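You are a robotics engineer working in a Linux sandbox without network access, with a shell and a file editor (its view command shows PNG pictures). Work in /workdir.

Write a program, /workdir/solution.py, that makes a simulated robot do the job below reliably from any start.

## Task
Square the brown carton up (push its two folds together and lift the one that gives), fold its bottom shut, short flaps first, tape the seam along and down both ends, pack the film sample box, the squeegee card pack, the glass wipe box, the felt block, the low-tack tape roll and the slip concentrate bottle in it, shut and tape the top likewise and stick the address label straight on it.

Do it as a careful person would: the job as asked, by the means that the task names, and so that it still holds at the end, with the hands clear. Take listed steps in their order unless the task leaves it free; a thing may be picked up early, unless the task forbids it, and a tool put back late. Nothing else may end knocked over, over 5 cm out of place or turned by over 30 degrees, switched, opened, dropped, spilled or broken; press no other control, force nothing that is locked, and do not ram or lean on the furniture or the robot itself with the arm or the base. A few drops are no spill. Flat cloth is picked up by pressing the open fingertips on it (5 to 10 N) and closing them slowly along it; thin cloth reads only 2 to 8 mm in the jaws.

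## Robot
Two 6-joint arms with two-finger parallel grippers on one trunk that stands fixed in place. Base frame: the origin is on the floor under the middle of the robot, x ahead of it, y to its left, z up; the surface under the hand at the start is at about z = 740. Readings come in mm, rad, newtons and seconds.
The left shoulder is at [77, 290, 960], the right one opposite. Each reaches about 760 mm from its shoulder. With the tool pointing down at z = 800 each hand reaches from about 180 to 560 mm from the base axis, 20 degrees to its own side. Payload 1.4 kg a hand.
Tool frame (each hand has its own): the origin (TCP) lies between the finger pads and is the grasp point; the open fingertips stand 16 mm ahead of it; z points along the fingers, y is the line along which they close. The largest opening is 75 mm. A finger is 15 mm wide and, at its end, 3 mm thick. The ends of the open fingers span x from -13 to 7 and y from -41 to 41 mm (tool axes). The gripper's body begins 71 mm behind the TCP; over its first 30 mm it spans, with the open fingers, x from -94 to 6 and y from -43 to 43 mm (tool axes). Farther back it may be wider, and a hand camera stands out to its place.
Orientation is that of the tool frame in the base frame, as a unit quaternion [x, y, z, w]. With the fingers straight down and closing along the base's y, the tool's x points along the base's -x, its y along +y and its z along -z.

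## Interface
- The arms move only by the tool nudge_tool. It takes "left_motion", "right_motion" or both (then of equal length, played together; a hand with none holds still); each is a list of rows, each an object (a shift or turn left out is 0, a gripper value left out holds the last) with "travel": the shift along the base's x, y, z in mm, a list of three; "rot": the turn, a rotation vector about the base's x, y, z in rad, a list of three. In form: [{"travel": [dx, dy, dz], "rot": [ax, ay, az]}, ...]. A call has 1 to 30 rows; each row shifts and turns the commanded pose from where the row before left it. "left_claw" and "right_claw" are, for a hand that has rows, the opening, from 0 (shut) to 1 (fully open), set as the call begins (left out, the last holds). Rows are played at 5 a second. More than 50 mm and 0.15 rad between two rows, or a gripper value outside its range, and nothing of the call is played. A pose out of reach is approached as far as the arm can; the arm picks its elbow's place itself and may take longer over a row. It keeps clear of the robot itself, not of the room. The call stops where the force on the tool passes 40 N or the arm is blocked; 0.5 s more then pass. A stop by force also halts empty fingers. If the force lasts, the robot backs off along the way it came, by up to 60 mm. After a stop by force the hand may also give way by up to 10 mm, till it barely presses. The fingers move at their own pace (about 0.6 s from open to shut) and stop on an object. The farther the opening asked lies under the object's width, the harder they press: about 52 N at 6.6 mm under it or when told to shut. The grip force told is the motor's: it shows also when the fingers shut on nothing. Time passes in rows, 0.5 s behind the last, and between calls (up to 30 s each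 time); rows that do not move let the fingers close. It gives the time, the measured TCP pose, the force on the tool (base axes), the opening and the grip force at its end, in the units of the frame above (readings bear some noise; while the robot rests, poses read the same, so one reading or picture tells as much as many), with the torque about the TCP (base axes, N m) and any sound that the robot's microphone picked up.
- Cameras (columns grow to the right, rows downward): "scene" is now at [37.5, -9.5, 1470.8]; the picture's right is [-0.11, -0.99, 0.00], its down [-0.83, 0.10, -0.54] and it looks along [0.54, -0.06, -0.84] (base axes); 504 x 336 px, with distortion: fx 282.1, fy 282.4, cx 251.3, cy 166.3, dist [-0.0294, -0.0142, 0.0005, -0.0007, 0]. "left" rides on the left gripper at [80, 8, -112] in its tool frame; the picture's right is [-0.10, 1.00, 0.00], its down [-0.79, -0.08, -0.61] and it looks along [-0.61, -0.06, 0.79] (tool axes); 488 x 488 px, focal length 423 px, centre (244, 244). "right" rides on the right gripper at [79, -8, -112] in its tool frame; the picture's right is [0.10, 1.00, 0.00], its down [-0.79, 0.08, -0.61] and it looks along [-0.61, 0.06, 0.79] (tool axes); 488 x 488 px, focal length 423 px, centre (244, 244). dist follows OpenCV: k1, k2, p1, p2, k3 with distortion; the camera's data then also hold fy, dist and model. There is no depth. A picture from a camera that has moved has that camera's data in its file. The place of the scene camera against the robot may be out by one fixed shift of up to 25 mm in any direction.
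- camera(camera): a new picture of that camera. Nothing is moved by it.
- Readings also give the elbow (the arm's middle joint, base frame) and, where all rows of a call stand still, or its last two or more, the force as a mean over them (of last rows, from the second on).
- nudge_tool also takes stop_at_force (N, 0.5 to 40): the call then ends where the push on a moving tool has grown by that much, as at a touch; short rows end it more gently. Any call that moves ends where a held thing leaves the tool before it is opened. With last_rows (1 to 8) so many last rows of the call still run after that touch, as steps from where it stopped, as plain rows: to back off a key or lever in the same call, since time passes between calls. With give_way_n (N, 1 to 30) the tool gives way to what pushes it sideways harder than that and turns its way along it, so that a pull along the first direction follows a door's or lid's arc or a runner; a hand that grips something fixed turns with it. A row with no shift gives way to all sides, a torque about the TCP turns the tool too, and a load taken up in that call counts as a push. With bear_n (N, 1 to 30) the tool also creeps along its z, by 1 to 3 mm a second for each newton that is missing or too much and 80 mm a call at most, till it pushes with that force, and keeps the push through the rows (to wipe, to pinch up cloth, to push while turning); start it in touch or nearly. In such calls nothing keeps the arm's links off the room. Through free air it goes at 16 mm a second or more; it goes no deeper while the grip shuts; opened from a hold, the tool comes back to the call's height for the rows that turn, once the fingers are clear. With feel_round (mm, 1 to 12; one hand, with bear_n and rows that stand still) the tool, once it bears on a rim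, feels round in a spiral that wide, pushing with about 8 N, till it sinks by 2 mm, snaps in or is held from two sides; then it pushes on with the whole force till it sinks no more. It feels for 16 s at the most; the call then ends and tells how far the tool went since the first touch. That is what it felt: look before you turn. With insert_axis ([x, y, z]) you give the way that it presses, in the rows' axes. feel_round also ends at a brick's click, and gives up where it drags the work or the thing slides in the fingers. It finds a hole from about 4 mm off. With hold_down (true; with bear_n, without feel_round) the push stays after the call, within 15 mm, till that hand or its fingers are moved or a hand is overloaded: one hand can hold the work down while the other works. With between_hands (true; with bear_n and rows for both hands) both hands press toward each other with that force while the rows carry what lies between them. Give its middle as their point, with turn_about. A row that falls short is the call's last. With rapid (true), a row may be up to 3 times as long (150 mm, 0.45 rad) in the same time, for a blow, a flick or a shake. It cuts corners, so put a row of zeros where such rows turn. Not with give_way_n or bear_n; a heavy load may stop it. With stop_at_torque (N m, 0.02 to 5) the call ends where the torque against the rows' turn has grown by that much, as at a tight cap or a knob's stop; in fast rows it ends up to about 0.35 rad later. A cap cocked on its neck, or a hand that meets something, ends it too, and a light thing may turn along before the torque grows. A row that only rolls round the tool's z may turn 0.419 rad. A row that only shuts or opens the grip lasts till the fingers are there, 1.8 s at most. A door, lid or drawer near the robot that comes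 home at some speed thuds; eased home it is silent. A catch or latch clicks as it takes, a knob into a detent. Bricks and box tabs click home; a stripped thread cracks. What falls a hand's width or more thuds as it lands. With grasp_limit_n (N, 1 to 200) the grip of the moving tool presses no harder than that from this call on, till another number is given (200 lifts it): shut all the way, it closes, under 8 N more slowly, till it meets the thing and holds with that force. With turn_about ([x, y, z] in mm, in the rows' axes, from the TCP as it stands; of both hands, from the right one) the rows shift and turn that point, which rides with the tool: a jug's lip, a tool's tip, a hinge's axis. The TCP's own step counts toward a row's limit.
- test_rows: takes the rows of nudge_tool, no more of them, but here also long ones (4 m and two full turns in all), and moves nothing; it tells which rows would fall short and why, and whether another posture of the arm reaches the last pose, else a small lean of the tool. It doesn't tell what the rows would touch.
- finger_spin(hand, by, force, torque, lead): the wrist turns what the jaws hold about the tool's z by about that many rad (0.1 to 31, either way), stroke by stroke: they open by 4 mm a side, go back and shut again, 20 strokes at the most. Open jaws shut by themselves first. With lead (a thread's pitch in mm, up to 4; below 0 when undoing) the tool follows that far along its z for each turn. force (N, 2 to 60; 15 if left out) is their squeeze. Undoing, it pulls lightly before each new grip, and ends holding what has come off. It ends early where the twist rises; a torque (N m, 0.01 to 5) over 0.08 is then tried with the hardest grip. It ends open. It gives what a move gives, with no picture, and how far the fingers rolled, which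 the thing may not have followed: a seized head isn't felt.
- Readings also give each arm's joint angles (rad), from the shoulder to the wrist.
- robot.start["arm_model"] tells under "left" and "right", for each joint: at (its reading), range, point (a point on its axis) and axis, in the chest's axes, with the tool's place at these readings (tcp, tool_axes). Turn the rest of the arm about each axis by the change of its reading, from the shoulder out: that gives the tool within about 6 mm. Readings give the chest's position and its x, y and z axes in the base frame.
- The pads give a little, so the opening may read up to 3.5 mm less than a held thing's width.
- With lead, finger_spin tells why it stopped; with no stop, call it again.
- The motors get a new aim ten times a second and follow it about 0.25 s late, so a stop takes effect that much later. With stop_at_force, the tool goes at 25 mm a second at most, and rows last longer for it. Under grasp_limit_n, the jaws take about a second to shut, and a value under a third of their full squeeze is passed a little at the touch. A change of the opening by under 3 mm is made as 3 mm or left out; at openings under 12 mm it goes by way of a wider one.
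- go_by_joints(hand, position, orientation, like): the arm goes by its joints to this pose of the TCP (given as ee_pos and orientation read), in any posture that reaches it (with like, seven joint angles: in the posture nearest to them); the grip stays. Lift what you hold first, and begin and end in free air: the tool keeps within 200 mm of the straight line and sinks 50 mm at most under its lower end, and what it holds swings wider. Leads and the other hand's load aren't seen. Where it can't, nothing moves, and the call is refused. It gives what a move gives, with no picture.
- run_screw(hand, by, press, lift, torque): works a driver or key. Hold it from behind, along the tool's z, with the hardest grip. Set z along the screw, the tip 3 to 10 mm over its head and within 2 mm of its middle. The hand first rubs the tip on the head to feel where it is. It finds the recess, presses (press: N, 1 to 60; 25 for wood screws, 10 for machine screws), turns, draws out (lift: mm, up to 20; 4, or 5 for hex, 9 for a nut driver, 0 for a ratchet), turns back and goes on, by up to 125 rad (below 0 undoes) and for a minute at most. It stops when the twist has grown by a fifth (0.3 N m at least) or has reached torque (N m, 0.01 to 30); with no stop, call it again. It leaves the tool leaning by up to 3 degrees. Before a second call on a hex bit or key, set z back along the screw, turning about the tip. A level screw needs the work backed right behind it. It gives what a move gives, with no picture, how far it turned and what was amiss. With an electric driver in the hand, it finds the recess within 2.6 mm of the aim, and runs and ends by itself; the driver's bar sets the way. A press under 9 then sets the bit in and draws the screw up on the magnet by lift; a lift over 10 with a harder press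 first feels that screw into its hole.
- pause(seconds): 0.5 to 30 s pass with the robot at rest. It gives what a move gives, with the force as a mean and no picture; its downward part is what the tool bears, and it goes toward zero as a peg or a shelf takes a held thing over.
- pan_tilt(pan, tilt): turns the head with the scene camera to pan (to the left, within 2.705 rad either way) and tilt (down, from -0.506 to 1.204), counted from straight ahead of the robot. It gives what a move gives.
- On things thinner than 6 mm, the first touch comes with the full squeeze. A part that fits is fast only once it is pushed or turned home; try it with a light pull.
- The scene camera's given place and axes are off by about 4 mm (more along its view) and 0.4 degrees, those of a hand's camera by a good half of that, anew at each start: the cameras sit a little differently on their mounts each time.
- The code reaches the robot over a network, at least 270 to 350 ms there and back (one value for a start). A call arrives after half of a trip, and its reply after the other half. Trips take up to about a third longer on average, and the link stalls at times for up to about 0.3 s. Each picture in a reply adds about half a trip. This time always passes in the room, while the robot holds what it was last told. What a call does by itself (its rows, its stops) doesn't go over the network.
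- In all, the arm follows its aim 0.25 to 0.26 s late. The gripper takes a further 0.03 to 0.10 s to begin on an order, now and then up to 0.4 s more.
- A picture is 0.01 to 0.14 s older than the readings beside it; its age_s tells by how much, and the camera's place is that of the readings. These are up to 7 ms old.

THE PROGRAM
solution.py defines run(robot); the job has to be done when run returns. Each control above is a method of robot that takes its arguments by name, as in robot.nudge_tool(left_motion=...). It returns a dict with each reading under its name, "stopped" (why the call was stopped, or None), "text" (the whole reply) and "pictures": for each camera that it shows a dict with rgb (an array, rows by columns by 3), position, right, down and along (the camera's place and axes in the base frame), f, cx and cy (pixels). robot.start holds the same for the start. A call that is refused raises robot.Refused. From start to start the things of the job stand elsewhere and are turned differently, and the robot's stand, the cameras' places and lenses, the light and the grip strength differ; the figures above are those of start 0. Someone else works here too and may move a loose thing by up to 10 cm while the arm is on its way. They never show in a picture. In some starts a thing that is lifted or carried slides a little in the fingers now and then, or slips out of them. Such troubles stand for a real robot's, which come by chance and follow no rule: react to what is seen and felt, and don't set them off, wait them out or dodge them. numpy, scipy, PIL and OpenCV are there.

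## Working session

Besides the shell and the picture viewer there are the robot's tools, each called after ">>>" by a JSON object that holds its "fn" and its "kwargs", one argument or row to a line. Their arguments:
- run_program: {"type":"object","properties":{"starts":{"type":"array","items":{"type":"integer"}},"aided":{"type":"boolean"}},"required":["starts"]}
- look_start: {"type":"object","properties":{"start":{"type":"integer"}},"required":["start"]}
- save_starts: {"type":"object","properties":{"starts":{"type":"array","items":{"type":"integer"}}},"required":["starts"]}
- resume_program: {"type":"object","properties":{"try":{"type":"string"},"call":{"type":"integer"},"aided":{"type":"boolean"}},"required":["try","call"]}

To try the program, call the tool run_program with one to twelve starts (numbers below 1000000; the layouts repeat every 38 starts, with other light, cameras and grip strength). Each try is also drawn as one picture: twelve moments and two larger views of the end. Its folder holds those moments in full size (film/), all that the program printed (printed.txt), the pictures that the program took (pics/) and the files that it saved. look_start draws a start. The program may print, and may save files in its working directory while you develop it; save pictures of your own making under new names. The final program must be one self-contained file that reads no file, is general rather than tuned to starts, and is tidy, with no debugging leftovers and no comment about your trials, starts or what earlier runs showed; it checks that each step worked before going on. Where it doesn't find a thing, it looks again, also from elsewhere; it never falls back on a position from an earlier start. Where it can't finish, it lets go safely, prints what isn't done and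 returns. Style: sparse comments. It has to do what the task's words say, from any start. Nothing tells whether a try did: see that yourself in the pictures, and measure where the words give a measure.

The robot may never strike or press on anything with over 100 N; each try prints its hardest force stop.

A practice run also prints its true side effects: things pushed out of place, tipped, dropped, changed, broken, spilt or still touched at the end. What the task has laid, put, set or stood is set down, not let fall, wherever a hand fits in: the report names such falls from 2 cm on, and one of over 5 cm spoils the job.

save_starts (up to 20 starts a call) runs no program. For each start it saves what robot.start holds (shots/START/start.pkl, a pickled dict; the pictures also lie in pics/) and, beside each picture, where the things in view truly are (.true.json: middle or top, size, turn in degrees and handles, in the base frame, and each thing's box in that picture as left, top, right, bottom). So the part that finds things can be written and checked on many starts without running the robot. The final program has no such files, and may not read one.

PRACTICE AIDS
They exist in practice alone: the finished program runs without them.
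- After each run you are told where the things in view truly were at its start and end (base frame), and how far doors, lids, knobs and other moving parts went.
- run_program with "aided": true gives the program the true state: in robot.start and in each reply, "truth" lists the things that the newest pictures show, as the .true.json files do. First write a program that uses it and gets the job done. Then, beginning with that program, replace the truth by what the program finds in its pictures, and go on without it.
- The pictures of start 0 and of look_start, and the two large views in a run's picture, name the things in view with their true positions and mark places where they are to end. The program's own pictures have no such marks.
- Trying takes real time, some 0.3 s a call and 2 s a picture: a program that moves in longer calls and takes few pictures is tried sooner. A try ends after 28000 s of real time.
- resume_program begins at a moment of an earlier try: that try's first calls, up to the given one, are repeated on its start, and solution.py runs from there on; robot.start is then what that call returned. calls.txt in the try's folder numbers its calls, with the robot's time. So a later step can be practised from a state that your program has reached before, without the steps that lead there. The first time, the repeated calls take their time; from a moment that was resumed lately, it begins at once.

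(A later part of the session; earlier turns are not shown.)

```bash
cd /workdir; cat src/fold.py src/tape.py src/turn.py
```

```text
# ---------------------------------------------------------------- folding

RIDGES = np.array([(-44, 12, -46), (-44, -12, -46), (4, 17, -46), (4, -17, -46)], float)


def pointed(point, R, contact=TIP):
    return pose(np.asarray(point, float) - R @ contact, R)


def leaning(heading, lean, roll=0.0):
    """Tool axes with the fingers leant from straight down towards a heading; the camera is on top at no roll."""
    d = vec(math.cos(heading), math.sin(heading), 0)
    return facing(d * math.sin(lean) - EZ * math.cos(lean), d * math.cos(lean) + EZ * math.sin(lean)) @ rot(EZ, roll)


def sole_path(C, heading, roll, angles):
    """Poses that bear down on a flap's free edge with a flank of the shut fingers; heading 0 is tips inward."""
    toes = math.copysign(1, math.cos(heading))
    R = leaning(heading - math.pi / 2, rad(55), roll)
    ridges = RIDGES @ R.T
    rise = np.arctan2(ridges[:, 2], toes * ridges[:, 1])
    ridge = unit(RIDGES[np.argmin(rise)])
    reach = abs(math.cos(rise.min())) / max(abs((R @ ridge)[1]), 0.5)
    for angle in angles:
        slope = rad(np.interp(angle, (0, 15, 35), (16, 10, 0)))
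        want = -toes * slope + rad(np.interp(angle, (60, 90, 105), (0, 20, 22 + 10 * (toes > 0))))
        radius, back = np.interp(angle, (60, 85), (FLAP, 58)), np.interp(angle, (60, 85), (28 * reach, 0))
        contact = TIP + ridge * back + vec(5 * np.sign(ridge[0]), 3 * np.sign(ridge[1]), -2) * min(back / 10, 1)
        T = pointed(rot(EX, rad(angle)) @ (0, BOARD, radius), rot(EX, toes * (want - rise.min())) @ R, contact)
        yield C @ T, contact, C[:3, :3] @ (0, -math.tan(slope), -1)


class Folding:
    def choose(self, options, what, least=0.0):
        """The best of (score, ...) options."""
        best = max(options, key=lambda o: o[0], default=None)
        if best is None or best[0] < least:
            raise Trouble('found no way to ' + what + ('' if best is None else ' (%.0f)' % best[0]))
        print('   choose', what, [round(a, 2) if isinstance(a, float) else a for a in best if isinstance(a, (int, float, str))]) #DEV
        return best[1:]

    def aside(self, h):
        return pose((210, SIGN[h] * 470, 1010), facing((0.25, 0, -1), -EX))

    def alone(self, h, T, **how):
        """Bring one hand to T with the other out of its way."""
        b, o = self.bot, OTHER[h]
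        near = b.gaps(h, b.posture(h, T), skip=[*b.solids, 'table'])[0] < 90
        b.travel(**{h: T}, **({o: self.aside(o)} if near else {}), **how)

    def stand_up(self, end, goals):
        """Pinch the upper flap at one end of the lying carton and stand the carton with that end up."""
        b, box = self.bot, self.box
        wall = max(LONG, key=lambda w: box.crease(w, end)[2, 3])

        def pinch(tilt, slant, along, side):
            return box.crease(wall, end, -tilt) @ pose((along, BOARD / 2, 55), facing((math.sin(slant), 0, -math.cos(slant)), side * EX))

        def way(start, goal):
            inward = -(goal @ inv(box.pose) @ box.crease(wall, end))[:3, 1]
            A, B = shifted(start, 45 * EZ), shifted(goal, 30 * EZ + 25 * inward)
            return [shifted(blend(A, B, t), 45 * math.sin(math.pi * t) * EZ) for t in np.linspace(0, 1, 9)] + [shifted(goal, 12 * EZ + 18 * inward)]

        def options():
            for h, tilt, slant, along, side in itertools.product(SIDES, (15, 25), range(-60, 61, 15), (-40, 0, 40), (1, -1)):
                grip, held = pinch(rad(tilt), rad(slant), along, side), inv(box.pose) @ pinch(0, rad(slant), along, side)
                first = min(b.merit(h, [grip], skip=['carton', 'arm']), b.merit(h, [grip @ pose((0, 0, -55))], opening=60, skip=['arm']))
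                for cost, goal in goals if first > 0 else []:
                    path = [T @ held for T in way(grip @ inv(held), goal)]
                    score = min(first, b.merit(h, path + [goal @ held @ pose((0, 0, -40))], skip=['carton', 'arm']))
                    yield score - 0.1 * (tilt - 15) - 0.03 * abs(along) - cost, h, tilt, slant, along, grip, held, path, goal
        h, tilt, _, _, grip, held, path, goal = self.choose(options(), 'stand the carton up')
        arm = b.arm[h]
        astride = shifted(grip, -0.9 * tilt * EZ)
        self.alone(h, astride @ pose((0, 0, -55)), claw={h: 60})
        b.settle(h)
        b.move(**{h: astride}, speed=60)
        b.move(**{h: grip}, claw={h: 0}, least=3, rest=2)
        arm.load = (1.0, inv(held)[:3, 3])
        self.note('pinched') #DEV
        b.move(**{h: path[:-1]}, speed=110, spin=0.45, rest=2)
        self.note('path') #DEV
        b.move(**{h: [path[-1], shifted(goal, -4 * EZ) @ held]}, speed=35)
        self.note('down') #DEV
        arm.load = (0.0, np.zeros(3))
        b.move(claw={h: 30}, rest=2)
        self.note('open') #DEV
        b.move(**{h: goal @ held @ pose((0, 0, -40))}, speed=70)
        box.pose = goal
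        self.survey()

    def press_flap(self, wall, end, angle, dwell=0.0, hands=SIDES):
        b, box = self.bot, self.box
        C = box.crease(wall, end)
        first = deg(box.flaps[wall, end])
        angles = np.linspace(first, angle, 10)
        rest = {'carton': box.solids(but=[(wall, end)] + [(w, end) for w in RIM if box.flaps[w, end] > rad(30)])}

        def options():
            for h, heading, roll in itertools.product(hands, (0, 20, -20, 180, 160, 200), range(-90, 91, 30)):
                steps = list(sole_path(C, rad(heading), rad(roll), angles))
                above = shifted(steps[0][0], 30 * EZ)
                score = b.merit(h, [above] + [T for T, _, _ in steps[::3]], skip=['arm'], opening=0, instead=rest)
                yield score - 10 * abs(math.sin(rad(heading))) - 0.04 * abs(roll), h, heading, roll, steps, above
        h, _, _, steps, above = self.choose(options(), 'fold the %s %s flap' % (wall, end), -8)
        self.alone(h, above, claw={h: 0})
        b.settle(h, within=2.5)
        b.move(**{h: steps[0][0]}, speed=50)
        force = 5.5 if wall in SHORT else 8.5
        for i in (1, 4, 7):
            b.arm[h].contact = steps[i + 1][1]
            b.move(**{h: [T for T, _, _ in steps[i:i + 3]]}, press={h: force * steps[i + 2][2]}, speed=35)
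            self.note('press') #DEV
        if dwell:
            b.pause(dwell)
        b.move(**{h: [T for T, _, _ in steps[-2:3:-1]] + [shifted(steps[4][0], 35 * EZ)]}, press={h: np.zeros(3)}, speed=90)
        b.arm[h].contact = TIP
        box.flaps[wall, end] = rad(0.55 * angle)
        self.survey()

    def break_crease(self, wall, end, depth, gap, dwell=0.0):
        """With a finger each side of the wall, bend the flap well past level so that it stays down."""
        b, box = self.bot, self.box
        C = box.crease(wall, end)

        def options():
            for h, side, lean in itertools.product(SIDES, (1, -1), range(-45, 46, 5)):
                R = facing((math.sin(rad(lean)), 0, -math.cos(rad(lean))), side * EX)
                poses = [C @ pointed((0.5 * depth * math.tan(rad(lean)), -15, z), R) for z in (65, 20, 0, -depth)]
                rest = {'carton': [box.flap(w, end) for w in LONG]}
                score = min(b.merit(h, poses, skip=['carton', 'arm'], opening=60), b.merit(h, poses, skip=['arm'], opening=60, instead=rest) + 8)
                yield score - 0.1 * abs(lean), h, lean, poses
        h, _, (above, touch, level, deep) = self.choose(options(), 'set the %s %s flap' % (wall, end))
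        self.alone(h, above, claw={h: 60})
        b.settle(h, within=2)
        b.move(**{h: [touch, level]}, press={h: -7 * EZ}, speed=50)
        self.note('level') #DEV
        b.move(**{h: deep}, press={h: -6 * EZ}, speed=40)
        self.note('deep') #DEV
        b.move(claw={h: gap}, press={h: -4 * EZ}, rest=2)
        self.note('squeezed') #DEV
        if dwell:
            b.pause(dwell)
        b.move(claw={h: 60}, rest=2)
        b.move(**{h: [level, above]}, press={h: np.zeros(3)}, speed=90)
        box.flaps[wall, end] = rad(90)
        self.survey()


# ---------------------------------------------------------------- taping

ROLL, ROLLER, ROLLER_RADIUS = vec(38, 9, 0), vec(142, -50, -1), 12.0
GUN_LEVEL = TABLE + 29
GUN_SOLIDS = [((-16, -45, -29), (92, 63, 29)), ((-153, -30, -15), (-16, -8, 15)), ((85, -63, -29), (154, -15, 25))]
GUN_BALLS = np.array([(38 + 30 * math.cos(a), 9 + 30 * math.sin(a), 0, 30) for a in np.arange(6) * math.pi / 3]
                     + [(x, -19, 0, 17) for x in (-140, -110, -80, -50, -25)]
                     + [(x, y, z, 15) for x, y in ((140, -48), (112, -42), (85, -40)) for z in (-14, 12)])
FIRST_GRIP = pose((-68, -19, -6), facing(-EZ, -EX))
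WORK_GRIP = pose((-50, -19, -6), facing(-EZ, EX))
END_ROLL, TAIL, LEAN_IN, LEAN_OUT = LENGTH / 2 + BOARD + ROLLER_RADIUS, 58.0, -20.0, 44.0


def gun_at(S, s, z, lean):
    """The gun with its roller's axis at (s, z) over the seam S and its handle leant forward by lean."""
    x, y = vec(-math.sin(lean), 0, -math.cos(lean)), vec(-math.cos(lean), 0, math.sin(lean))
    return S @ pointed((s, 0, z), np.column_stack([x, y, np.cross(x, y)]), ROLLER)


class Taping:
    def gun_lies(self, G):
        self.gun = G
        self.bot.solids['gun'] = [block(G, *corners) for corners in GUN_SOLIDS]

    def grip_gun(self, grip):
        b, arm = self.bot, self.bot.arm['right']
        self.alone('right', shifted(self.gun @ grip, 60 * EZ), claw={'right': 60})
        b.settle('right')
        self.find_gun(grip)
        b.move(right=shifted(self.gun @ grip, 30 * EZ), speed=80)
        b.move(right=self.gun @ grip, speed=80)
        b.settle('right', within=2, tries=1)
        b.move(claw={'right': 0}, rest=3)
        arm.load = (4.3, apply(inv(grip), (20, 0, 0)))
        arm.holds = np.c_[apply(inv(grip), GUN_BALLS[:, :3]), GUN_BALLS[:, 3]]
        del b.solids['gun']
        b.move(right=shifted(self.gun @ grip, 45 * EZ), speed=60)

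    def lay_gun(self, G, grip):
        b, arm = self.bot, self.bot.arm['right']
        b.move(right=shifted(G @ grip, 25 * EZ), speed=100)
        b.move(right=G @ grip, speed=40)
        arm.load, arm.holds = (0.0, np.zeros(3)), np.zeros((0, 4))
        b.move(right=G @ grip, rest=1)
        b.move(claw={'right': 60}, rest=2)
        b.move(right=shifted(G @ grip, 60 * EZ), speed=120)
        self.gun_lies(G)

    def turn_gun(self):
        self.grip_gun(FIRST_GRIP)
        self.lay_gun(shifted(turned(self.gun, EZ, rad(50), apply(self.gun, ROLL)), (-50, -30, 0)), FIRST_GRIP)

    def seam(self, end):
        """Frame on the shut flaps: x along the seam from right to left, z up."""
        B = self.box.pose
        x = unit(B[:3, 0] * (1, 1, 0))
        x = x * np.sign(x @ (-0.4, 1, 0))
        return pose(apply(B, (0, 0, END[end] * (RIM['front'] + BOARD))), np.column_stack([x, np.cross(EZ, x), EZ]))

    def tape_path(self, S):
        marks = ((-165, -40, LEAN_IN), (-END_ROLL, -TAIL, LEAN_IN), (-END_ROLL, 0, LEAN_IN), (0, 12, 0),
                 (105, 12, LEAN_OUT - 12), (END_ROLL, -TAIL, LEAN_OUT), (END_ROLL + 30, -TAIL, LEAN_OUT - 20))
        return [gun_at(S, s, z, rad(lean)) @ WORK_GRIP for s, z, lean in marks]

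    def seam_hold(self, S, z):
        return S @ pointed((55, 0, z), leaning(math.pi, rad(40), math.pi))

    def side_hold(self, S):
        """Where the left hand can bear on the carton while the gun goes down the far end."""
        b = self.bot
        gun = b.arm['right'].balls(np.array([b.posture('right', T) for T in self.tape_path(S)[4:]]), 22)
        for s, heading, lean, roll in itertools.product((-60, 0, 60), (90, 120, 150), (35, 55), (180, 120)):
            T = S @ pointed((s, -50, 0), leaning(rad(heading), rad(lean), rad(roll)))
            poses = [shifted(T, 12 * EZ), shifted(T, 45 * EZ)]
            score = b.merit('left', poses, skip=['arm', 'carton'], opening=0)
            if score > 0:
                score = min(score, ball_gaps(gun, b.arm['left'].balls(b.posture('left', T), 0)).min() - 10)
            yield score - 0.02 * (abs(s) + lean), s, heading, lean, roll, T

    def roll_to(self, S, s, z, lean, force, speed=35.0):
        """Run the roller to a place, bearing on the carton with a force given in the seam's axes."""
        b = self.bot
        goal, push = gun_at(S, s, z, rad(lean)) @ WORK_GRIP, S[:3, :3] @ force
        b.move(right=goal, press={'right': push}, speed=speed, spin=0.35, least=3)
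        miss = self.roller(S) - (s, 0, z)
        free = np.asarray(force) == 0
        if abs(miss[free]).max() > 3:
            b.move(right=shifted(goal, -S[:3, :3] @ np.clip(miss * free, -10, 10)), speed=30)
        self.rep(S, (s, z)) #DEV

    def roller(self, S):
        return apply(inv(S) @ self.bot.at('right') @ inv(WORK_GRIP), ROLLER)

    def tape(self, end):
        b, box = self.bot, self.box
        S = self.seam(end)
        b.arm['right'].contact = apply(inv(WORK_GRIP), ROLLER)
        b.travel(right=self.tape_path(S)[0], left=self.seam_hold(S, 80), claw={'left': 64}, speed=180)
        b.settle('left')
        b.move(left=self.seam_hold(S, 38), speed=60)
        b.move(left=self.seam_hold(S, 20), press={'left': -10 * EZ}, speed=30)
        b.move(left=self.seam_hold(S, 0), press={'left': -16 * EZ}, claw={'left': 26}, speed=18)
        for wall in RIM:
            box.flaps[wall, end] = rad(90)
        self.survey()
        self.ck('held') #DEV
        S = self.seam(end)
        b.move(right=gun_at(S, -END_ROLL - 14, -TAIL, rad(LEAN_IN)) @ WORK_GRIP, speed=60)
        b.settle('right')
        self.roll_to(S, -END_ROLL, -TAIL, LEAN_IN, (0, 0, 0), speed=20)
        self.roll_to(S, -END_ROLL, -TAIL, LEAN_IN, (5.5, 0, 0))
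        self.roll_to(S, -END_ROLL, -25, LEAN_IN, (5.5, 0, 0))
        self.roll_to(S, -END_ROLL, -9, LEAN_IN, (4.5, 0, 0), speed=15)
        self.roll_to(S, -END_ROLL, -9, LEAN_IN, (0, 0, 0))
        b.move(right=[gun_at(S, s, z, rad(LEAN_IN)) @ WORK_GRIP for s, z in ((-END_ROLL - 3, 8), (-119, 17))], speed=30)
        self.roll_to(S, -106, 14, LEAN_IN, (0, 0, 0), speed=20)
        self.roll_to(S, -106, 12, LEAN_IN, (0, 0, -6))
        self.roll_to(S, -50, 12, -8, (0, 0, -7))
        self.roll_to(S, 8, 12, 0, (0, 0, -9))
        b.move(press={'left': np.zeros(3)}, least=3)
        b.move(left=shifted(b.aim('left'), S[:3, :3] @ (30, 0, 50)), speed=80)
        b.travel(left=self.aside('left'), claw={'left': 0})
        self.roll_to(S, 60, 12, 18, (0, 0, -7))
        self.roll_to(S, 104, 12, LEAN_OUT - 12, (0, 0, -5.5), speed=25)
        self.survey()
        *_, hold = self.choose(self.side_hold(S), 'hold the carton')
        b.travel(left=shifted(hold, 45 * EZ))
        b.move(left=hold, speed=50)
        b.move(press={'left': -15 * EZ}, least=4)
        self.ck('side') #DEV
        self.roll_to(S, 104, 12, LEAN_OUT - 12, (0, 0, 0))
        b.move(right=[gun_at(S, s, z, rad(LEAN_OUT)) @ WORK_GRIP for s, z in ((121, 15), (END_ROLL + 4, 6))], speed=30)
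        self.roll_to(S, END_ROLL + 2, -10, LEAN_OUT, (0, 0, 0), speed=20)
        self.roll_to(S, END_ROLL, -10, LEAN_OUT, (-4.5, 0, 0))
        self.roll_to(S, END_ROLL, -TAIL, LEAN_OUT, (-5.5, 0, 0), speed=25)
        self.ck('down') #DEV
        self.cut(S)

    def cut(self, S):
        b = self.bot
        b.heard = ''
        for lean in (36, 29, 22, 15):
            self.roll_to(S, END_ROLL + 0.4 * (LEAN_OUT - lean), -TAIL, lean, (-3, 0, 0))
            if 'snap' in b.heard:
                break
        self.roll_to(S, END_ROLL + 25, -TAIL, lean, (0, 0, 0))
        b.move(press={'left': np.zeros(3)}, least=3)
        b.move(left=shifted(b.aim('left'), 50 * EZ), right=gun_at(S, END_ROLL + 40, -TAIL + 30, rad(lean)) @ WORK_GRIP, speed=60)
        b.arm['right'].contact = TIP
        b.travel(left=self.aside('left'))
        b.travel(right=shifted(self.gun @ WORK_GRIP, 60 * EZ))
        self.lay_gun(self.gun, WORK_GRIP)


# ---------------------------------------------------------------- moving the carton

def heading_of(v):
    return math.atan2(v[1], v[0])


class Turning:
    def clasps(self, path, spot, axis):
        """Ways to hold the carton between two fingertips on a line through spot, along a path of poses."""
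        b, box = self.bot, self.box
        half = (LENGTH * axis[0] + WIDTH * axis[1]) / 2 + BOARD
        marks = path[::max(1, (len(path) - 1) // 3)]
        rooms = [{'carton': [(T @ inv(box.pose) @ P, size) for P, size in box.solids()]} for T in marks]
        side = np.sign(sum(T[:3, :3] @ axis for T in marks) @ (-0.2, 1, 0))

        def tips(h, poses, lean, off, roll, gap):
            n = axis * side * SIGN[h]
            return [pointed(apply(T, spot + n * (half + gap)), leaning(heading_of(T[:3, :3] @ -n) + rad(off), rad(lean), rad(roll))) for T in poses]

        def options(h):
            for way in itertools.product((20, 35, 50, 65, 75), (0, -20, 20, -40, 40), range(-180, 180, 30)):
                score = 25.0
                for T, room in zip(tips(h, marks, *way, 0), rooms):
                    score = min(score, b.merit(h, [T], skip=['arm', 'fingers'], opening=0, instead=room)) if score > 0 else score
                if score > 0:
                    score = min(score, b.merit(h, tips(h, marks[::3], *way, 30), skip=['arm', 'carton'], opening=0) + 10)
                yield score - 0.04 * abs(way[1]) + 0.03 * way[0], way
        best = {h: max(options(h), key=lambda o: o[0]) for h in SIDES}
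        print('   clasp', best) #DEV
        return min(score for score, _ in best.values()), lambda h, poses, gap: tips(h, poses, *best[h][1], gap)

    def lead(self, path, tips, force, speed):
        b = self.bot

        def squeeze(T, f):
            inward = {h: unit(tips(h, [T], 0)[0][:3, 3] - tips(h, [T], 1)[0][:3, 3]) for h in SIDES}
            return {h: f * inward[h] for h in SIDES}
        b.travel(**{h: tips(h, path[:1], 30)[0] for h in SIDES}, claw={'left': 0, 'right': 0})
        b.move(**{h: tips(h, path[:1], 12) for h in SIDES}, speed=60)
        b.settle(*SIDES)
        b.move(**{h: tips(h, path[:1], 2) for h in SIDES}, speed=25)
        b.move(press=squeeze(path[0], force), least=8)
        self.note('clasped') #DEV
        for i in range(1, len(path), 2):
            part = path[i:i + 2]
            if b.move(**{h: tips(h, part, 2) for h in SIDES}, press=squeeze(part[-1], force), speed=speed) or norm(b.error('left') - b.error('right')) > 25:
                return
            self.tipnote() #DEV
        b.move(press=squeeze(path[-1], 0), least=8)
        b.move(**{h: tips(h, path[-1:], 30) for h in SIDES}, speed=50)
        self.box.pose = path[-1]
        self.survey()

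    def lay_down(self):
        """Tip the carton, which stands on its top flaps, away from the robot onto a long wall."""
        B = self.box.pose
        ahead = B[:3, 1] * np.sign(B[:3, 1] @ (1, 0.5, 0))
        pivot = B[:3, 3] - 50 * ahead - 5 * EZ
        steps = ((0, 0, 0), (10, 6, 20), (20, 12, 37), (30, 18, 49), (40, 24, 57), (55, 30, 62), (65, 55, 50), (75, 75, 28), (90, 85, 5))
        path = [shifted(turned(B, np.cross(EZ, ahead), rad(a), pivot), on * ahead + up * EZ) for a, on, up in steps]
        score, tips = self.clasps(path, apply(inv(B), pivot), EX)
        self.lead(path, tips, 11.0, 35)
```

```bash
cd /workdir; cat src/pack.py src/dev.py
```

```text
# ---------------------------------------------------------------- packing

class Good:
    """A thing to pack. Its pose is the middle of its underside, x along its long side."""

    def __init__(self, name, size, hue, slot, grip, is_round=False):
        self.name, self.size, self.hue, self.is_round = name, vec(*size), hue, is_round
        self.slot, self.grip = vec(*slot), grip
        self.pose = None

    def solid(self, P=None):
        half = self.size / 2
        return block(self.pose if P is None else P, (-half[0], -half[1], 0), (half[0], half[1], self.size[2]))


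def all_goods():
    """In packing order. The slot is on the carton's floor; the grip is lean, place along and height of the fingertips."""
    return [Good('glass wipe box', (70, 48, 28), 185, (70, 23, 0), (35, -8, 8)),
            Good('low-tack tape roll', (52, 52, 19), 52, (72, -31, 0), (35, -5, 7), True),
            Good('squeegee card pack', (88, 54, 18), 22, (-18, 20, 0), (8, 30, 6)),
            Good('film sample box', (140, 36, 36), 220, (-30, -29, 0), (0, 34, 21)),
            Good('felt block', (70, 36, 24), 32, (-2, -28, 36), (0, 4, 8)),
            Good('slip concentrate bottle', (34, 34, 71), 100, (0, 19, 18), (0, 0, 24), True)]


def grip_on(lean, along, height):
    return pointed((along, 0, height), leaning(0, rad(lean), math.pi))


class Packing:
    def place_good(self, good, P):
        good.pose = P
        self.bot.solids[good.name] = [good.solid()]

    def grips(self, h, good, kinds):
        """Ways to take a good from the table: score, its frame for that grip, and the grip."""
        b = self.bot
        outward = heading_of(good.pose[:3, 3] - (60, SIGN[h] * 300, 0)) - heading_of(good.pose[:3, 0])
        for turn in outward + np.radians([0, 25, -25, 50, -50, 80, -80]) if good.is_round else (0, math.pi):
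            P = good.pose @ pose(R=rot(EZ, turn))
            for kind in kinds:
                T, wide = P @ grip_on(*kind), min(good.size[1] + 22, 75)
                score = b.merit(h, [T, self.hover(T), shifted(T, 40 * EZ)], 14, skip=['arm', 'table', good.name], opening=wide)
                yield score - 0.1 * kind[0] - 0.05 * abs(kind[1]) - abs(wrap(turn - outward)), h, P, kind

    def hover(self, T):
        return shifted(T, 8 * EZ - 62 * T[:3, 2])

    def take(self, good, h, P, kind):
        """Grasp and lift a good; False if it has been moved meanwhile or is not in the fingers."""
        b, arm = self.bot, self.bot.arm[h]
        grip = grip_on(*kind)
        self.alone(h, self.hover(P @ grip), claw={h: min(good.size[1] + 22, 75)})
        b.settle(h, within=2)
        before = good.pose
        self.find_good(good, h)
        if norm(good.pose[:3, 3] - before[:3, 3]) > 15:
            return False
        P = good.pose @ inv(before) @ P
        b.move(**{h: shifted(P @ grip, (good.size[2] + 8 - kind[2]) * EZ)}, speed=80)
        b.settle(h, within=2, tries=2)
        b.move(**{h: P @ grip}, speed=50)
        b.settle(h, within=2.5, tries=1)
        b.move(claw={h: 0}, rest=4, grasp_limit_n=25)
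        self.note('gripped w%.1f' % b.width(h)) #DEV
        if abs(b.width(h) - good.size[1] + 1.5) > 5:
            b.move(claw={h: 75}, rest=2)
            b.move(**{h: self.hover(P @ grip)})
            return False
        del b.solids[good.name]
        arm.load = (0.6, np.zeros(3))
        arm.holds = beads([good.solid(inv(grip))], 18)
        return not b.move(**{h: shifted(P @ grip, 40 * EZ)}, speed=90)

    def let_go(self, h, good, P):
        b, arm = self.bot, self.bot.arm[h]
        arm.load, arm.holds = (0.0, np.zeros(3)), np.zeros((0, 4))
        b.move(claw={h: good.size[1] + 8}, rest=2, grasp_limit_n=200)
        self.place_good(good, P)

    def free_spots(self, good):
        """Places on the table, out of the carton's way, where the left hand can take a good for packing."""
        others = [s for name, group in self.bot.solids.items() if name != good.name for s in group]
        for reach, bearing, turn in itertools.product(range(300, 500, 30), range(-15, 50, 8), (0, 30, -30)):
            spot = vec(60, 300, TABLE) + reach * rot(EZ, rad(bearing)) @ EX
            P = pose(spot, rot(EZ, rad(bearing + turn)))
            points = beads([good.solid(P)], 18)[:, :3]
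            room = min(distances(points, others).min() - 35, self.on_table(points), self.off_work(points), 25)
            if room > 0:
                yield room - 0.05 * abs(turn), P

    def any_grip(self, good):
        length, _, height = good.size
        kinds = itertools.product((0, 20, 32, 42), [0] if length < 80 else [0, -0.25 * length], [max(7, height / 3)])
        return max(self.grips('left', good, list(kinds)), key=lambda o: o[0])

    def lane(self, good):
        """Places on the table along which a good can slide to where the left hand reaches down."""
        start = good.pose[:3, 3]
        grid = start + 20.0 * np.stack(np.meshgrid(np.arange(-20, 6), np.arange(-15, 30), [0], indexing='ij'), -1)[:, :, 0]
        body = beads([good.solid()], 30)[:, :3] - start
        others = [s for name, group in self.bot.solids.items() if name != good.name for s in group]
        room = distances(grid[:, :, None] + body, others).min(-1) - 18
        reach = [np.linalg.norm(grid[..., :2] - (60, SIGN[h] * 300), axis=-1) for h in SIDES]
        toll = 1 + np.clip(20 - room, 0, 40) ** 2 / 60 + 30 * (np.minimum(*reach) > 725)
        value = np.where((reach[0] < 465) & (room > 20) & (grid[..., 0] > 340), 0.0, 1e4)
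        steps = np.hypot(*np.mgrid[-1:2, -1:2])
        for _ in range(70):
            value = np.minimum(value, ndimage.grey_erosion(value, structure=-steps, mode='nearest') + toll)
        cell, cells = np.array((20, 15)), []
        value = np.pad(value, 1, constant_values=1e5)
        while value[cell[0] + 1, cell[1] + 1] > 0 and len(cells) < 40:
            cell = cell + np.unravel_index(np.argmin(value[cell[0]:cell[0] + 3, cell[1]:cell[1] + 3] + steps), (3, 3)) - 1
            cells.append(grid[tuple(cell)])
        return np.array(cells)

    def drag(self, good):
        """Draw a good that is hard to reach nearer, with a fingertip on its top."""
        b = self.bot
        lane = self.lane(good)
        if not len(lane):
            raise Trouble('found no way to take the ' + good.name)

        def top():
            onward = unit(lane[min(2, len(lane) - 1)] - good.pose[:3, 3])
            return good.pose[:3, 3] + (good.size[2] + 3) * EZ - onward * (19 if good.is_round else 0.2 * good.size[1])

        def options():
            for h, lean, roll, veer in itertools.product(SIDES, (35, 48, 60), (180, 120, -120), (0, 20, -20)):
                def touch(spot):
                    return pointed(spot, leaning(heading_of(spot - (60, SIGN[h] * 300, 0)) + rad(veer), rad(lean), rad(roll)))
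                if b.merit(h, [touch(top()), shifted(touch(top()), 35 * EZ)], skip=['arm', good.name], opening=0) > 2:
                    path = (touch(top() + spot - good.pose[:3, 3]) for spot in lane)
                    path = list(itertools.takewhile(lambda T: b.merit(h, [T], skip=['arm', good.name], opening=0) > 0, path))
                    yield len(path) + 4 * (h == 'left') - 0.01 * (lean + abs(veer)) if path else -1, h, touch(top()), path
        h, T, path = self.choose(options(), 'reach the ' + good.name)
        self.alone(h, shifted(T, 35 * EZ), claw={h: 0})
        before = good.pose[:3, 3]
        self.find_good(good, h)
        off = good.pose[:3, 3] - before
        if norm(off) > 15:
            return
        b.move(**{h: shifted(T, off + 12 * EZ)}, speed=60)
        b.settle(h)
        b.move(**{h: shifted(T, off)}, speed=30)
        b.move(press={h: -4.5 * EZ}, least=3)
        b.move(**{h: [shifted(U, off) for U in path]}, speed=50)
        b.move(press={h: np.zeros(3)}, least=2)
        b.move(**{h: shifted(b.aim(h), 35 * EZ)}, speed=80)
        self.place_good(good, shifted(good.pose, path[-1][:3, 3] - T[:3, 3]))
        self.find_good(good, h)

    def shift_good(self, good):
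        """Set a good down on a free spot, lying well for packing."""
        b = self.bot
        score, _, P, kind = self.any_grip(good)
        if score < -6:
            return self.drag(good)
        grip = grip_on(*kind)

        def spots():
            for room, Q in sorted(self.free_spots(good), key=lambda o: -o[0])[:40]:
                poses = [Q @ grip, self.hover(Q @ grip), Q @ grip_on(*good.grip), self.hover(Q @ grip_on(*good.grip))]
                yield min(room, b.merit('left', poses, skip=['arm', 'table', good.name], opening=75)), Q
        Q, = self.choose(spots(), 'put the %s down' % good.name)
        if self.take(good, 'left', P, kind):
            b.travel(left=shifted(Q @ grip, 40 * EZ))
            b.move(left=shifted(Q @ grip, 12 * EZ), speed=80)
            b.settle('left', within=2, tries=1)
            b.move(left=Q @ grip, speed=30)
            self.let_go('left', good, Q)
            b.move(left=self.hover(Q @ grip), speed=100)

    def floor(self):
        """Frame on the carton's floor, x along it and away from the left shoulder."""
        B = self.box.pose
        x = B[:3, 0] * np.sign(B[:3, 0] @ (B[:3, 3] - (60, 300, 0)))
        return pose(apply(B, (0, 0, -RIM['left'])), np.column_stack([x, np.cross(EZ, x), EZ]))

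    def way_in(self, good, K):
        """Tool poses from above the flaps down to the good's slot, each with the most room."""
        b = self.bot
        lean, along, height = good.grip
        spot = good.slot + (along, 0, height)
        cant = rot(EX, math.asin(np.sign(spot[1]) * max(0, abs(spot[1]) + good.size[1] / 2 - 42) / 80))
        path = [K @ pointed(spot + 3 * EZ, cant @ leaning(0, rad(lean), math.pi))]
        while apply(path[0], b.arm['left'].holds[:, :3])[:, 2].min() < TABLE + 205:
            def options():
                for dx, dy, tilt in itertools.product((0, -4, 4, -9, 9), (0, -0.25 * spot[1] * (len(path) > 2)), (0, -3, 3, 7)):
                    if len(path) > 1 or not tilt:
                        T = K @ pointed(spot + (dx, dy, 22), cant @ leaning(0, rad(lean + tilt), math.pi))
                        score = b.merit('left', [T], 18, skip=['arm', *[g.name for g in self.goods]], opening=good.size[1] + 8)
                        yield score - 0.05 * (abs(dx) + abs(tilt)), vec(dx, dy, 22), tilt, T
            score, step, tilt, T = max(options(), key=lambda o: o[0])
            spot, lean = spot + step, lean + tilt
            path.insert(0, T)
        return path

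    def pack(self, good):
        b = self.bot
        for _ in range(6):
            score, h, P, kind = max(self.grips('left', good, [good.grip]), key=lambda o: o[0])
            if score < -3:
                self.shift_good(good)
            elif self.take(good, h, P, kind):
                break
        self.survey()
        K = self.floor()
        path = self.way_in(good, K)
        b.travel(left=path[0])
        b.move(left=path[1:3], speed=60)
        b.settle('left', within=2)
        b.move(left=path[3:-2], speed=45)
        b.settle('left', within=2.5, tries=1)
        b.move(left=path[-2:], speed=30)
        self.note('in') #DEV
        self.let_go('left', good, K @ pose(good.slot))
        b.move(left=path[-2::-1], speed=80)
        self.survey()

    def on_table(self, points):
        return points[:, 0].min() - 300

    def off_work(self, points):
        return np.linalg.norm(points[:, :2] - (420, 0), axis=1).min() - 215


import time, json, sys, pickle
np.set_printoptions(precision=1, suppress=True, linewidth=200)
T0 = time.time()
QUIET = [False]
def _log(self, hands):
    L = self.last
    for h in hands:
        if QUIET[0]: break
        T = self.at(h); a = self.aim(h)
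        print('  [%.1f] %s p%s e%s r%s F%s w%.1f' % (L['time_s'], h[0], T[:3, 3].round(0).astype(int), (T[:3, 3] - a[:3, 3]).round(1), np.degrees(rotvec(T @ inv(a))).round(0).astype(int), self.push(h), L[h + '_width']))
    extra = [l for l in L['text'].split('\n') if not any(l.startswith(k) for k in ('time_s', 'left_', 'right_', 'chest', 'head pan', 'left joints', 'right joints'))]
    extra = [l for l in extra if l and not l.startswith('stops so far')]
    if L['stopped'] or extra: print('   >> [%.1f]' % L['time_s'], ' / '.join(extra)[:300])
Bot.log = _log
def things(r):
    t = r.get('truth') or []
    t = t['things'] if isinstance(t, dict) else t
    return {x['name']: x for x in t}
def snap(b, cam='scene', note='', show='carton'):
    r = b.robot.camera(camera=cam)
    T = things(r); o = []
    for n, x in T.items():
        if any(k in n for k in show.split(',')) and 'inside' not in n:
            n = n.replace('brown carton ', '').replace(' flap', '').replace('bottom', 'B').replace('top', 'T')
            if 'now' in x: o.append('%s %d' % (n, x['now']) + (' c%s' % [int(a) for a in x['centre']] if 'wall' in n else ''))
            else: o.append('%s %s y%d t%d' % (n, [int(a) for a in x['centre']], x['yaw'], x['tilt']))
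    print('SNAP', cam, note, 'wall %.0f' % (time.time() - T0), '; '.join(o))
    return r
NCALL = [0]
class Counted:
    def __init__(s, r): s.r = r; s.start = r.start; s.Refused = r.Refused
    def __getattr__(s, n):
        f = getattr(s.r, n)
        def g(**k):
            NCALL[0] += 1
            return f(**k)
        return g
def devbot(robot, start=None):
    import os
    robot = Counted(robot)
    b = Bot(robot); S = robot.start
    if robot.start['time_s'] > 0:
        import glob
        c = []
        for f in glob.glob('/workdir/ck/%s_*.pkl' % start):
            t, x = map(float, os.path.basename(f)[:-4].split('_')[1:3])
            if -0.3 < S['time_s'] - t < 1.6 and abs(x - S['left_ee_pos'][0]) < 1.5: c.append((-os.path.getmtime(f), f))
        key = min(c)[1][9:]
        b.arm, b.memo = pickle.load(open('/workdir/' + key, 'rb'))
        b.arm = {h: Arm.__new__(Arm) for h in SIDES} if False else {h: _arm(d) for h, d in b.arm.items()}
    else:
        b.memo = {}
        S = pickle.load(open('/workdir/v/skew.pkl', 'rb'))
        for h in SIDES:
            b.arm[h].skew = S[str(start), h]; b.resync(h)
    b.start = start; b.solids = b.memo.setdefault('solids', {})
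    return b
def _arm(d):
    a = Arm.__new__(Arm); a.opening, a.holds = 0.0, np.zeros((0, 4)); a.__dict__.update(d); return a
def ck(b, note=''):
    L = b.last
    pickle.dump(({h: a.__dict__ for h, a in b.arm.items()}, b.memo), open('/workdir/ck/%s_%.1f_%.1f.pkl' % (b.start, L['time_s'], L['left_ee_pos'][0]), 'wb'))
    print('CK', note, L['time_s'], 'call +%d' % NCALL[0])
def tip(p, R): return pose(np.asarray(p, float) - R @ vec(0, 0, 16), R)
def live(b, keys='wall'):
    T = things(b.last); o = []
    for n, x in T.items():
        if any(k in n for k in keys.split(',')) and 'inside' not in n:
            n = n.replace('brown carton ', '').replace(' flap', '').replace('bottom', 'B').replace('top', 'T')
            if 'now' in x: o.append('%s %d' % (n, x['now']) + (' c%s' % [int(a) for a in x['centre']] if 'wall' in n else ''))
            else: o.append('%s %s y%d t%d' % (n, [int(a) for a in x['centre']], x['yaw'], x['tilt']))
    return '; '.join(o)
def true_carton(r):
    T = things(r); i = T['brown carton inside']
    return i
CAM = {'left': pose((80, 8, -112), np.column_stack([unit([-0.10, 1, 0]), unit(np.cross([-0.61, -0.06, 0.79], [-0.10, 1, 0])), unit([-0.61, -0.06, 0.79])])),
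       'right': pose((79, -8, -112), np.column_stack([unit([0.10, 1, 0]), unit(np.cross([-0.61, 0.06, 0.79], [0.10, 1, 0])), unit([-0.61, 0.06, 0.79])]))}
def look(h, target, d, dist, up):
    """tool pose so that the camera looks along d at target; 'up' = where picture top points"""
    d = unit(d); y = -unit(np.asarray(up, float) - d * np.dot(up, d)); C = pose(np.asarray(target, float) - d * dist, np.column_stack([np.cross(y, d), y, d]))
    U, _, V = np.linalg.svd(CAM[h][:3, :3])
    return C @ turned(np.eye(4), EX, rad(-6)) @ inv(pose(CAM[h][:3, 3], U @ V))
def save_view(b, h, name):
    r = b.robot.camera(camera=h); p = dict(r['pictures'][h]); v = View(p)
    if h in SIDES: P = b.at(h) @ inv(b.reading(h)) @ v.pose @ small(b.arm[h].skew[16:22])
    else: P = v.pose
    pickle.dump((p, P, {k: b.at(k) for k in SIDES}, things(r)), open(name + '.pkl', 'wb'))
    return r
def gun_true(r):
    g = [x for n, x in things(r).items() if 'gun' in n]
    return pose(g[0]['centre'], rot(EZ, rad(g[0]['yaw']))) if g else None
def gunpose(B, s, z, lam):
    x = vec(-math.sin(lam), 0, -math.cos(lam)); y = vec(-math.cos(lam), 0, math.sin(lam)); R = np.column_stack([x, y, np.cross(x, y)])
    return B @ pose(vec(s, 0, z) - R @ vec(142, -50, 0), R)
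def extra(b):
    return [l for l in b.last['text'].split('\n') if not any(l.startswith(k) for k in ('time_s', 'left_', 'right_', 'chest', 'head pan', 'left joints', 'right joints'))]
def box_true(r):
    """box frame: x to right wall, z to top, y to front wall; shear angle"""
    T = things(r); w = [x['now'] for n, x in T.items() if n.endswith(('left wall', 'right wall'))] + [180 - x['now'] for n, x in T.items() if n.endswith('back wall')]
    th = rad(np.mean(w)) if w else rad(88); c, s = 75 * math.cos(th), 75 * math.sin(th)
    M = dict(front=(-c, s + 1.75), back=(c, -s - 1.75), left=(-111.75, 0), right=(111.75, 0)); P = []; Q = []
    for n, x in T.items():
        k = n.split()[2:]
        if n == 'brown carton': P.append((*M['front'], 0)); Q.append(x['centre'])
        elif n == 'brown carton inside': P.append((-c, s - 74.2, -45)); Q.append(x['top'])
        elif n.startswith('brown') and k[-1] == 'wall': P.append((*M[k[0]], 0)); Q.append(x['centre'])
        elif n.startswith('brown') and k[-1] == 'flap':
            P.append((*M[k[0]], (50.5 if k[0] in ('front', 'back') else 46.8) * (1 if k[1] == 'top' else -1))); Q.append(x['pivot'])
    if len(P) < 3: return None, th
    P, Q = np.array(P), np.array(Q); U, S, V = np.linalg.svd((Q - Q.mean(0)).T @ (P - P.mean(0)))
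    if S[1] < 500: return None, th
    R = U @ np.diag([1, 1, np.linalg.det(U @ V)]) @ V
    return pose(Q.mean(0) - R @ P.mean(0), R), th
def boxline(b, r=None):
    r = r or b.last; B, th = box_true(r)
    f = ' '.join('%s%s%d' % (n.split()[2][0].upper(), n.split()[3][0], x['now']) for n, x in sorted(things(r).items(), key=lambda a: a[0].split()[::-1]) if n.endswith('flap') and abs(x['now']) >= 2)
    if B is None: return 'nobox ' + f
    return 'box %d,%d,%d yaw%.0f%s sh%.0f %s' % (*B[:3, 3], deg(math.atan2(B[1, 0], B[0, 0])), (' z%.2f,%.2f,%.2f' % tuple(B[:3, 2])) * int(abs(B[2, 2]) < 0.9995), deg(th), f)
def state(b, note=''):
    print(note, '%.0fs' % b.last['time_s'], boxline(b), '|', ' '.join('%s e%d,%d,%d F%d,%d,%d' % (h[0], *b.error(h).round(), *b.push(h).round()) for h in SIDES), b.last['stopped'] or '')
def scene(b):
    r = b.robot.camera(camera='scene'); b.last = {**b.last, 'truth': r.get('truth')}; return r

def true_world(b, start=None):
    T = {}
    for c in ('scene', 'left', 'right'): T.update({x['name']: x for x in json.load(open('/workdir/shots/%d/pics/000_%s.true.json' % (b.start, c)))['things']})
    T.update(things(b.last))
    for n, x in T.items():
        if 'size' in x and 'centre' in x and not n.startswith('brown'):
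            b.solids[n] = [(pose(x['centre'], rot(EZ, rad(x['yaw']))), vec(*x['size']) / 2)]
    if b.start == 15:
        b.solids['poster'] = [block(np.eye(4), (720, -180, 740), (950, 240, 1010))]
        b.solids.setdefault('label feeder', [block(pose((656, -285, 777)), (-85, -60, -37), (60, 60, 40))])
        b.solids.setdefault('red tape gun', [(pose((475, -390, 769)), vec(160, 70, 29))])
    see_box(b)
def see_box(b):
    B, th = box_true(b.last)
    if B is not None:
        T = things(b.last); A = b.memo.setdefault('flaps', {})
        A.update({tuple(n.split()[2:4]): rad(x['now']) for n, x in T.items() if n.endswith('flap')})
        c = Carton(B, th); c.flaps.update(A); b.solids['carton'] = c.solids()
    return B, th

class DevJob(*[c for n, c in list(globals().items()) if n in ('Folding', 'Taping', 'Turning', 'Packing')]):
    def __init__(s, robot, start):
        s.fake = type(robot).__name__ == 'Fake'; QUIET[0] = True
        s.bot = b = robot.bot() if s.fake else devbot(robot, start); s.box = b.memo.get('box')
        if s.box is not None: c = Carton(None, 0); c.__dict__.update(s.box); s.box = c
        if not s.fake:
            scene(b)
            if 'poster' not in b.solids: true_world(b)
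            if s.box is None: s.box = Carton(*box_true(b.last))
        s.survey()
        s.gun = b.memo.get('gun')
        if s.gun is None:
            b.solids.pop('red tape gun', None)
            s.gun_lies(pose((469, -396, 769), rot(EZ, rad(2))))
        s.goods = all_goods()
        for g in s.goods:
            T, half = b.solids[g.name][0]; s.place_good(g, shifted(T, -half[2] * EZ))
    def find_good(s, good, h):
        if s.fake: s.bot.robot.w = good.size[1] - 1; return
        x = things(s.bot.robot.camera(camera=h)).get(good.name) or things(scene(s.bot)).get(good.name)
        old = heading_of(good.pose[:3, 0]); yaw = old if good.is_round else old + wrap(rad(x['yaw']) - old, math.pi)
        s.place_good(good, pose((*x['centre'][:2], TABLE), rot(EZ, yaw)))
    def goods_line(s):
        if s.fake: return
        K = s.floor(); o = []
        for g in s.goods:
            x = things(s.bot.last).get(g.name)
            if x and abs(apply(inv(K), x['centre'])[:2]).max() < 110: o.append('%s %s y%d t%d' % (g.name[:4], apply(inv(K), vec(*x['centre']) - (0, 0, g.size[2] / 2)).round().astype(int), deg(wrap(rad(x['yaw']) - heading_of(K[:3, 0]), math.pi)), x['tilt']))
        print('    ', '; '.join(o))
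    def find_gun(s, grip):
        if not s.fake:
            s.gun_lies(gun_true(s.bot.robot.camera(camera='right'))); print('gun', s.gun[:3, 3], deg(math.atan2(s.gun[1, 0], s.gun[0, 0])))
    def survey(s):
        b = s.bot
        if not s.fake:
            scene(b); B, th = box_true(b.last)
            if B is not None: s.box.pose, s.box.shear = B, th
            s.box.flaps.update({tuple(n.split()[2:4]): rad(x['now']) for n, x in things(b.last).items() if n.endswith('flap')})
            state(b, 'survey')
        b.solids['carton'] = s.box.solids()
    def rep(s, S, t):
        if not s.fake: print('  roll', t, s.roller(S).round(0), 'F', (s.bot.push('right') @ S[:3, :3]).round(0), boxline(s.bot)[:22])
    def tipnote(s):
        if s.fake: return
        b=s.bot; scene(b); P=box_true(b.last)[0]
        print('   ',boxline(b)[:44],*([apply(inv(P)@b.at(h),TIP).round() for h in SIDES] if P is not None else []),*[b.error(h).round() for h in SIDES])
    def note(s, t):
        if not s.fake: scene(s.bot); state(s.bot, t)
    def ck(s, t=''):
        s.bot.memo['box'] = dict(s.box.__dict__); s.bot.memo['gun'] = s.gun
        if not s.fake: ck(s.bot, t)
```

```bash
cd /workdir; cat exp/h4.py exp/i2.py exp/k1.py exp/e3.py exp/e4.py; cat tools/dry.py tools/mk.sh tools/lib.py
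```

```text
def run(robot):
    j=DevJob(robot,15); b=j.bot
    b.move(left=shifted(b.aim('left'),(0,40,10)),right=shifted(b.aim('right'),(-20,-60,-5)))
    b.move(left=shifted(b.aim('left'),(0,0,100)))
    j.stand_up('bottom',[(0.05*abs(x-445)+0.3*abs(a-138),pose((x,-70,866),rot(EZ,rad(a))@np.column_stack([-EX,EY,-EZ]))) for x in (445,425) for a in (138,130,120)])
    j.ck('stood')
    for w in SHORT: j.press_flap(w,'bottom',105)
    for w in SHORT: j.break_crease(w,'bottom',36,22,dwell=6)
    j.ck('short')
    for w in LONG: j.press_flap(w,'bottom',90,dwell=3)
    j.ck('long')
    j.turn_gun(); j.grip_gun(WORK_GRIP); j.ck('gun')
    j.tape('bottom')
def run(robot):
    j=DevJob(robot,15); b=j.bot
    goals=[(0.1*math.hypot(x-390,y-40)+0.3*abs(a-140),pose((x,y,740+54),rot(EZ,rad(a+f)))) for x,y in ((390,40),(410,20),(430,0),(420,50)) for a in (140,130,120) for f in (0,180)]
    j.stand_up('top',goals); j.ck('upright')
def run(robot):
    j=DevJob(robot,15); b=j.bot
    b.travel(right=j.aside('right'))
    for g in j.goods:
        print(g.name)
        j.pack(g); j.goods_line(); j.ck(g.name)
def run(robot):
    b=devbot(robot,15)
    def lean(a): return facing([0.15,math.sin(rad(a)),-math.cos(rad(a))],-EX)
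    QUIET[0]=True
    X,Y=445,35
    b.swing(left=tip((X,Y+125,830),lean(0)),right=tip((X,Y-275,830),lean(0)),claw={'left':0,'right':0})
    for aL,aR,f in ((-25,8,26),(-12,0,26),(-35,15,26),(0,15,26)):
        r=snap(b,show='xx'); i=true_carton(r); yaw=rad(i['yaw']+90); F=pose(vec(*i['top'][:2],0),rot(EZ,yaw))@pose((45,0,0))
        print('TRY',aL,aR,f,i)
        RL=lean(aL); RR=lean(aR); u=F[:3,1]
        b.move(left=F@tip((0,125,790),RL),right=F@tip((0,-275,790),RR))
        b.move(left=F@tip((0,125,760),RL),right=F@tip((0,-275,760),RR)); b.settle(*SIDES)
        b.move(left=F@tip((0,125,740),RL),right=F@tip((0,-275,740),RR),speed=40)
        b.move(left=F@tip((0,112,740),RL),right=F@tip((0,-263,740),RR),speed=40)
        b.move(press={'left':-f*u-2*EZ,'right':f*u+0.5*EZ},least=12)
        snap(b,show='wall')
        for z in (2,4,6,9,12,16,22,30):
            s=b.move(right=F@tip((0,-263+z*z/300,740+z),RR),speed=10)
            print(z,b.error('right'),b.push('right'),b.error('left'),live(b))
            if s or b.error('right')[1]>15: break
        if things(b.last).get('brown carton left wall',{}).get('now',0)>8: ck(b); return
        b.move(press={'left':(0,0,0),'right':(0,0,0)},least=5)
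        b.move(left=F@tip((0,135,790),RL),right=F@tip((0,-285,790),RR)); b.settle(*SIDES)
def run(robot):
    b=devbot(robot,15); QUIET[0]=True
    def lean(a): return facing([0.15,math.sin(rad(a)),-math.cos(rad(a))],-EX)
    X,Y=445,35; F=pose((X,Y,0))
    r=snap(b,show='wall')
    for th,f,l in ((25,12,3),(35,8,-2),(50,6,-8),(65,6,-14),(80,6,-20),(90,6,-22),(100,6,-24)):
        c=vec(0,-110-150*math.cos(rad(th)),3.5+150*math.sin(rad(th))); d=unit(vec(0,110,0)-c)
        R=lean(l); p=c+vec(0,-7,740)+R[:,2]*12
        b.move(right=F@tip(p,R),press={'right':f*d,'left':(0,-f*d[1],-2)},speed=40)
        print(th,b.error('right'),b.push('right'),b.error('left'),b.push('left'),live(b))
    snap(b,'right',show='wall'); snap(b,show='carton')
    ck(b,'over')
    b.move(press={'right':(0,0,0),'left':(0,0,0)},least=4);  print(live(b))
    for k in range(4):
        b.move(right=shifted(b.aim('right'),(0,-15,8)),speed=30); print(b.error('right'),b.push('right'),live(b))
    for k in range(3):
        b.last=robot.pause(seconds=3); print(live(b))
    snap(b,show='carton')
    ck(b,'free')
"""dry.py CKFILE|lying : run solution.py against a kinematic fake"""
import sys,glob,os
exec(open('/workdir/solution.py').read())
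class Fake:
    fake=True; Refused=RuntimeError
    def __init__(s): s.start=pickle.load(open('/workdir/shots/15/start.pkl','rb')); s.t=0; s.n=0
    def bot(s):
        b=Bot(s); b.start=15; s.b=b
        f=sys.argv[1] if len(sys.argv)>1 else max(glob.glob('/workdir/ck/*'),key=os.path.getmtime)
        if f=='start':
            b.memo={}; b.solids=b.memo['solids']={}; b.last={**b.last,'truth':[]}; true_world(b); b.memo['box']=dict(Carton(pose((445,-40,746),np.column_stack([-EY,-EZ,EX])),rad(2)).__dict__); return b
        A,b.memo=pickle.load(open(f,'rb')); b.arm={h:_arm(d) for h,d in A.items()}; b.solids=b.memo.setdefault('solids',{})
        if 'poster' not in b.solids:
            b.last={**b.last,'truth':[]}; true_world(b); b.memo['box']=dict(Carton(pose((448,-29,818),rot(EZ,rad(-2))@np.column_stack([-EY,-EZ,EX])),rad(84)).__dict__)
        b.last=s.reply(0); return b
    def reply(s,dt):
        s.t+=dt; s.n+=1; r={**s.start,'time_s':s.t,'stopped':None,'text':''}
        for h,a in s.b.arm.items():
            T=arm_points(h,a.joints(a.aim)[0])[4]; r[h+'_ee_pos']=T[:3,3]; r[h+'_orientation']=Rotation.from_matrix(T[:3,:3]).as_quat(); r[h+'_width']=max(s.claw.get(h,a.opening),s.w if s.firm else 0)
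        return r
    claw={}; w=0; firm=False
    def nudge_tool(s,**k):
        s.claw.update({h:75*k[h+'_claw'] for h in SIDES if h+'_claw' in k}); s.firm=k.get('grasp_limit_n',25 if s.firm else 200)<200
        return s.reply(0.9+0.2*len(k.get('left_motion') or k['right_motion']))
    def pause(s,seconds): return s.reply(seconds)
    def camera(s,**k): return {**s.reply(0.4),'truth':[]}
F=Fake(); t=time.time(); run(F); print('dry: %d calls, %.0f s sim, %.1f s cpu'%(F.n,F.t,time.time()-t))
#!/bin/bash
# mk.sh exp.py : dev build
cd /workdir; cat $(cat src/ORDER) src/dev.py "$@" > solution.py; python3 -m py_compile solution.py
exec(''.join(open('/workdir/'+f).read() for f in open('/workdir/src/ORDER').read().split())+open('/workdir/src/dev.py').read())
from PIL import Image, ImageDraw
def tile(ims,cols,out):
    h=max(i.shape[0] for i in ims); w=max(i.shape[1] for i in ims)
    W=np.zeros((h*((len(ims)+cols-1)//cols),w*cols,3),np.uint8)
    for k,i in enumerate(ims):
        if i.ndim==2: i=np.dstack([i]*3)
        W[(k//cols)*h:(k//cols)*h+i.shape[0],(k%cols)*w:(k%cols)*w+i.shape[1]]=np.clip(i,0,255)
    Image.fromarray(W).save(out)
def draw(v,segs,s=1,col=(0,255,0),im=None,camera=None):
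    if im is None: im=cv2.resize(v.rgb.astype(np.uint8),None,fx=s,fy=s,interpolation=cv2.INTER_CUBIC)
    for a,b in segs:
        p=(v.project(np.linspace(a,b,8),camera)+0.5)*s-0.5
        cv2.polylines(im,[np.round(np.clip(p,-5000,5000)*16).astype(np.int32)],False,col,1,cv2.LINE_AA,4)
    return im
def loadpic(path):
    d=json.load(open(path[:-4]+'.json')); d['rgb']=np.array(Image.open(path).convert('RGB')); return d
def loadview(f):
    p,P,at,T=pickle.load(open(f,'rb')); v=View(p); v.pose=P; v.at=at; v.T=T; return v
def ortho(v,F,xr,yr,s=3):
    """picture rectified on the plane z=0 of F; x up, y left"""
    X,Y=np.meshgrid(np.arange(xr[1],xr[0],-1/s),np.arange(yr[1],yr[0],-1/s),indexing='ij')
    p=v.project(apply(F,np.stack([X,Y,0*X],-1))); im=sample(v.rgb,p); im[~v.inside(p,0)]=0
    im=np.ascontiguousarray((255*(np.clip(im,0,255)/255)**0.6).astype(np.uint8))
    for x in range(int(math.ceil(xr[0]/20))*20,int(xr[1]),20):
        r=min(int((xr[1]-x)*s),im.shape[0]-1); im[r,::4]=(0,255,0); cv2.putText(im,str(x),(2,r),0,0.35,(0,255,255))
    for y in range(int(math.ceil(yr[0]/20))*20,int(yr[1]),20):
        c=min(int((yr[1]-y)*s),im.shape[1]-1); im[::4,c]=(0,255,0); cv2.putText(im,str(y),(c,10),0,0.35,(0,255,255))
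    return im
def tri(obs):
    A=np.zeros((3,3));B=np.zeros(3)
    for v,p in obs:
        d=unit(v.rays(np.array(p,float))); M=np.eye(3)-np.outer(d,d); A+=M; B+=M@v.pose[:3,3]
    x=np.linalg.solve(A,B); return x,[round(norm(v.project(x)-p),1) for v,p in obs]
class FakeRobot:
    start=pickle.load(open('/workdir/shots/15/start.pkl','rb'))
    def nudge_tool(s,**k): return {**s.start,'stopped':None,'text':''}
def fake():
    b=Bot(FakeRobot()); QUIET[0]=True; b.memo={}; b.start=15
    for h in SIDES: b.arm[h].aim=pose((200,SIGN[h]*480,1000),facing(-EZ,-EX))
    return b
```

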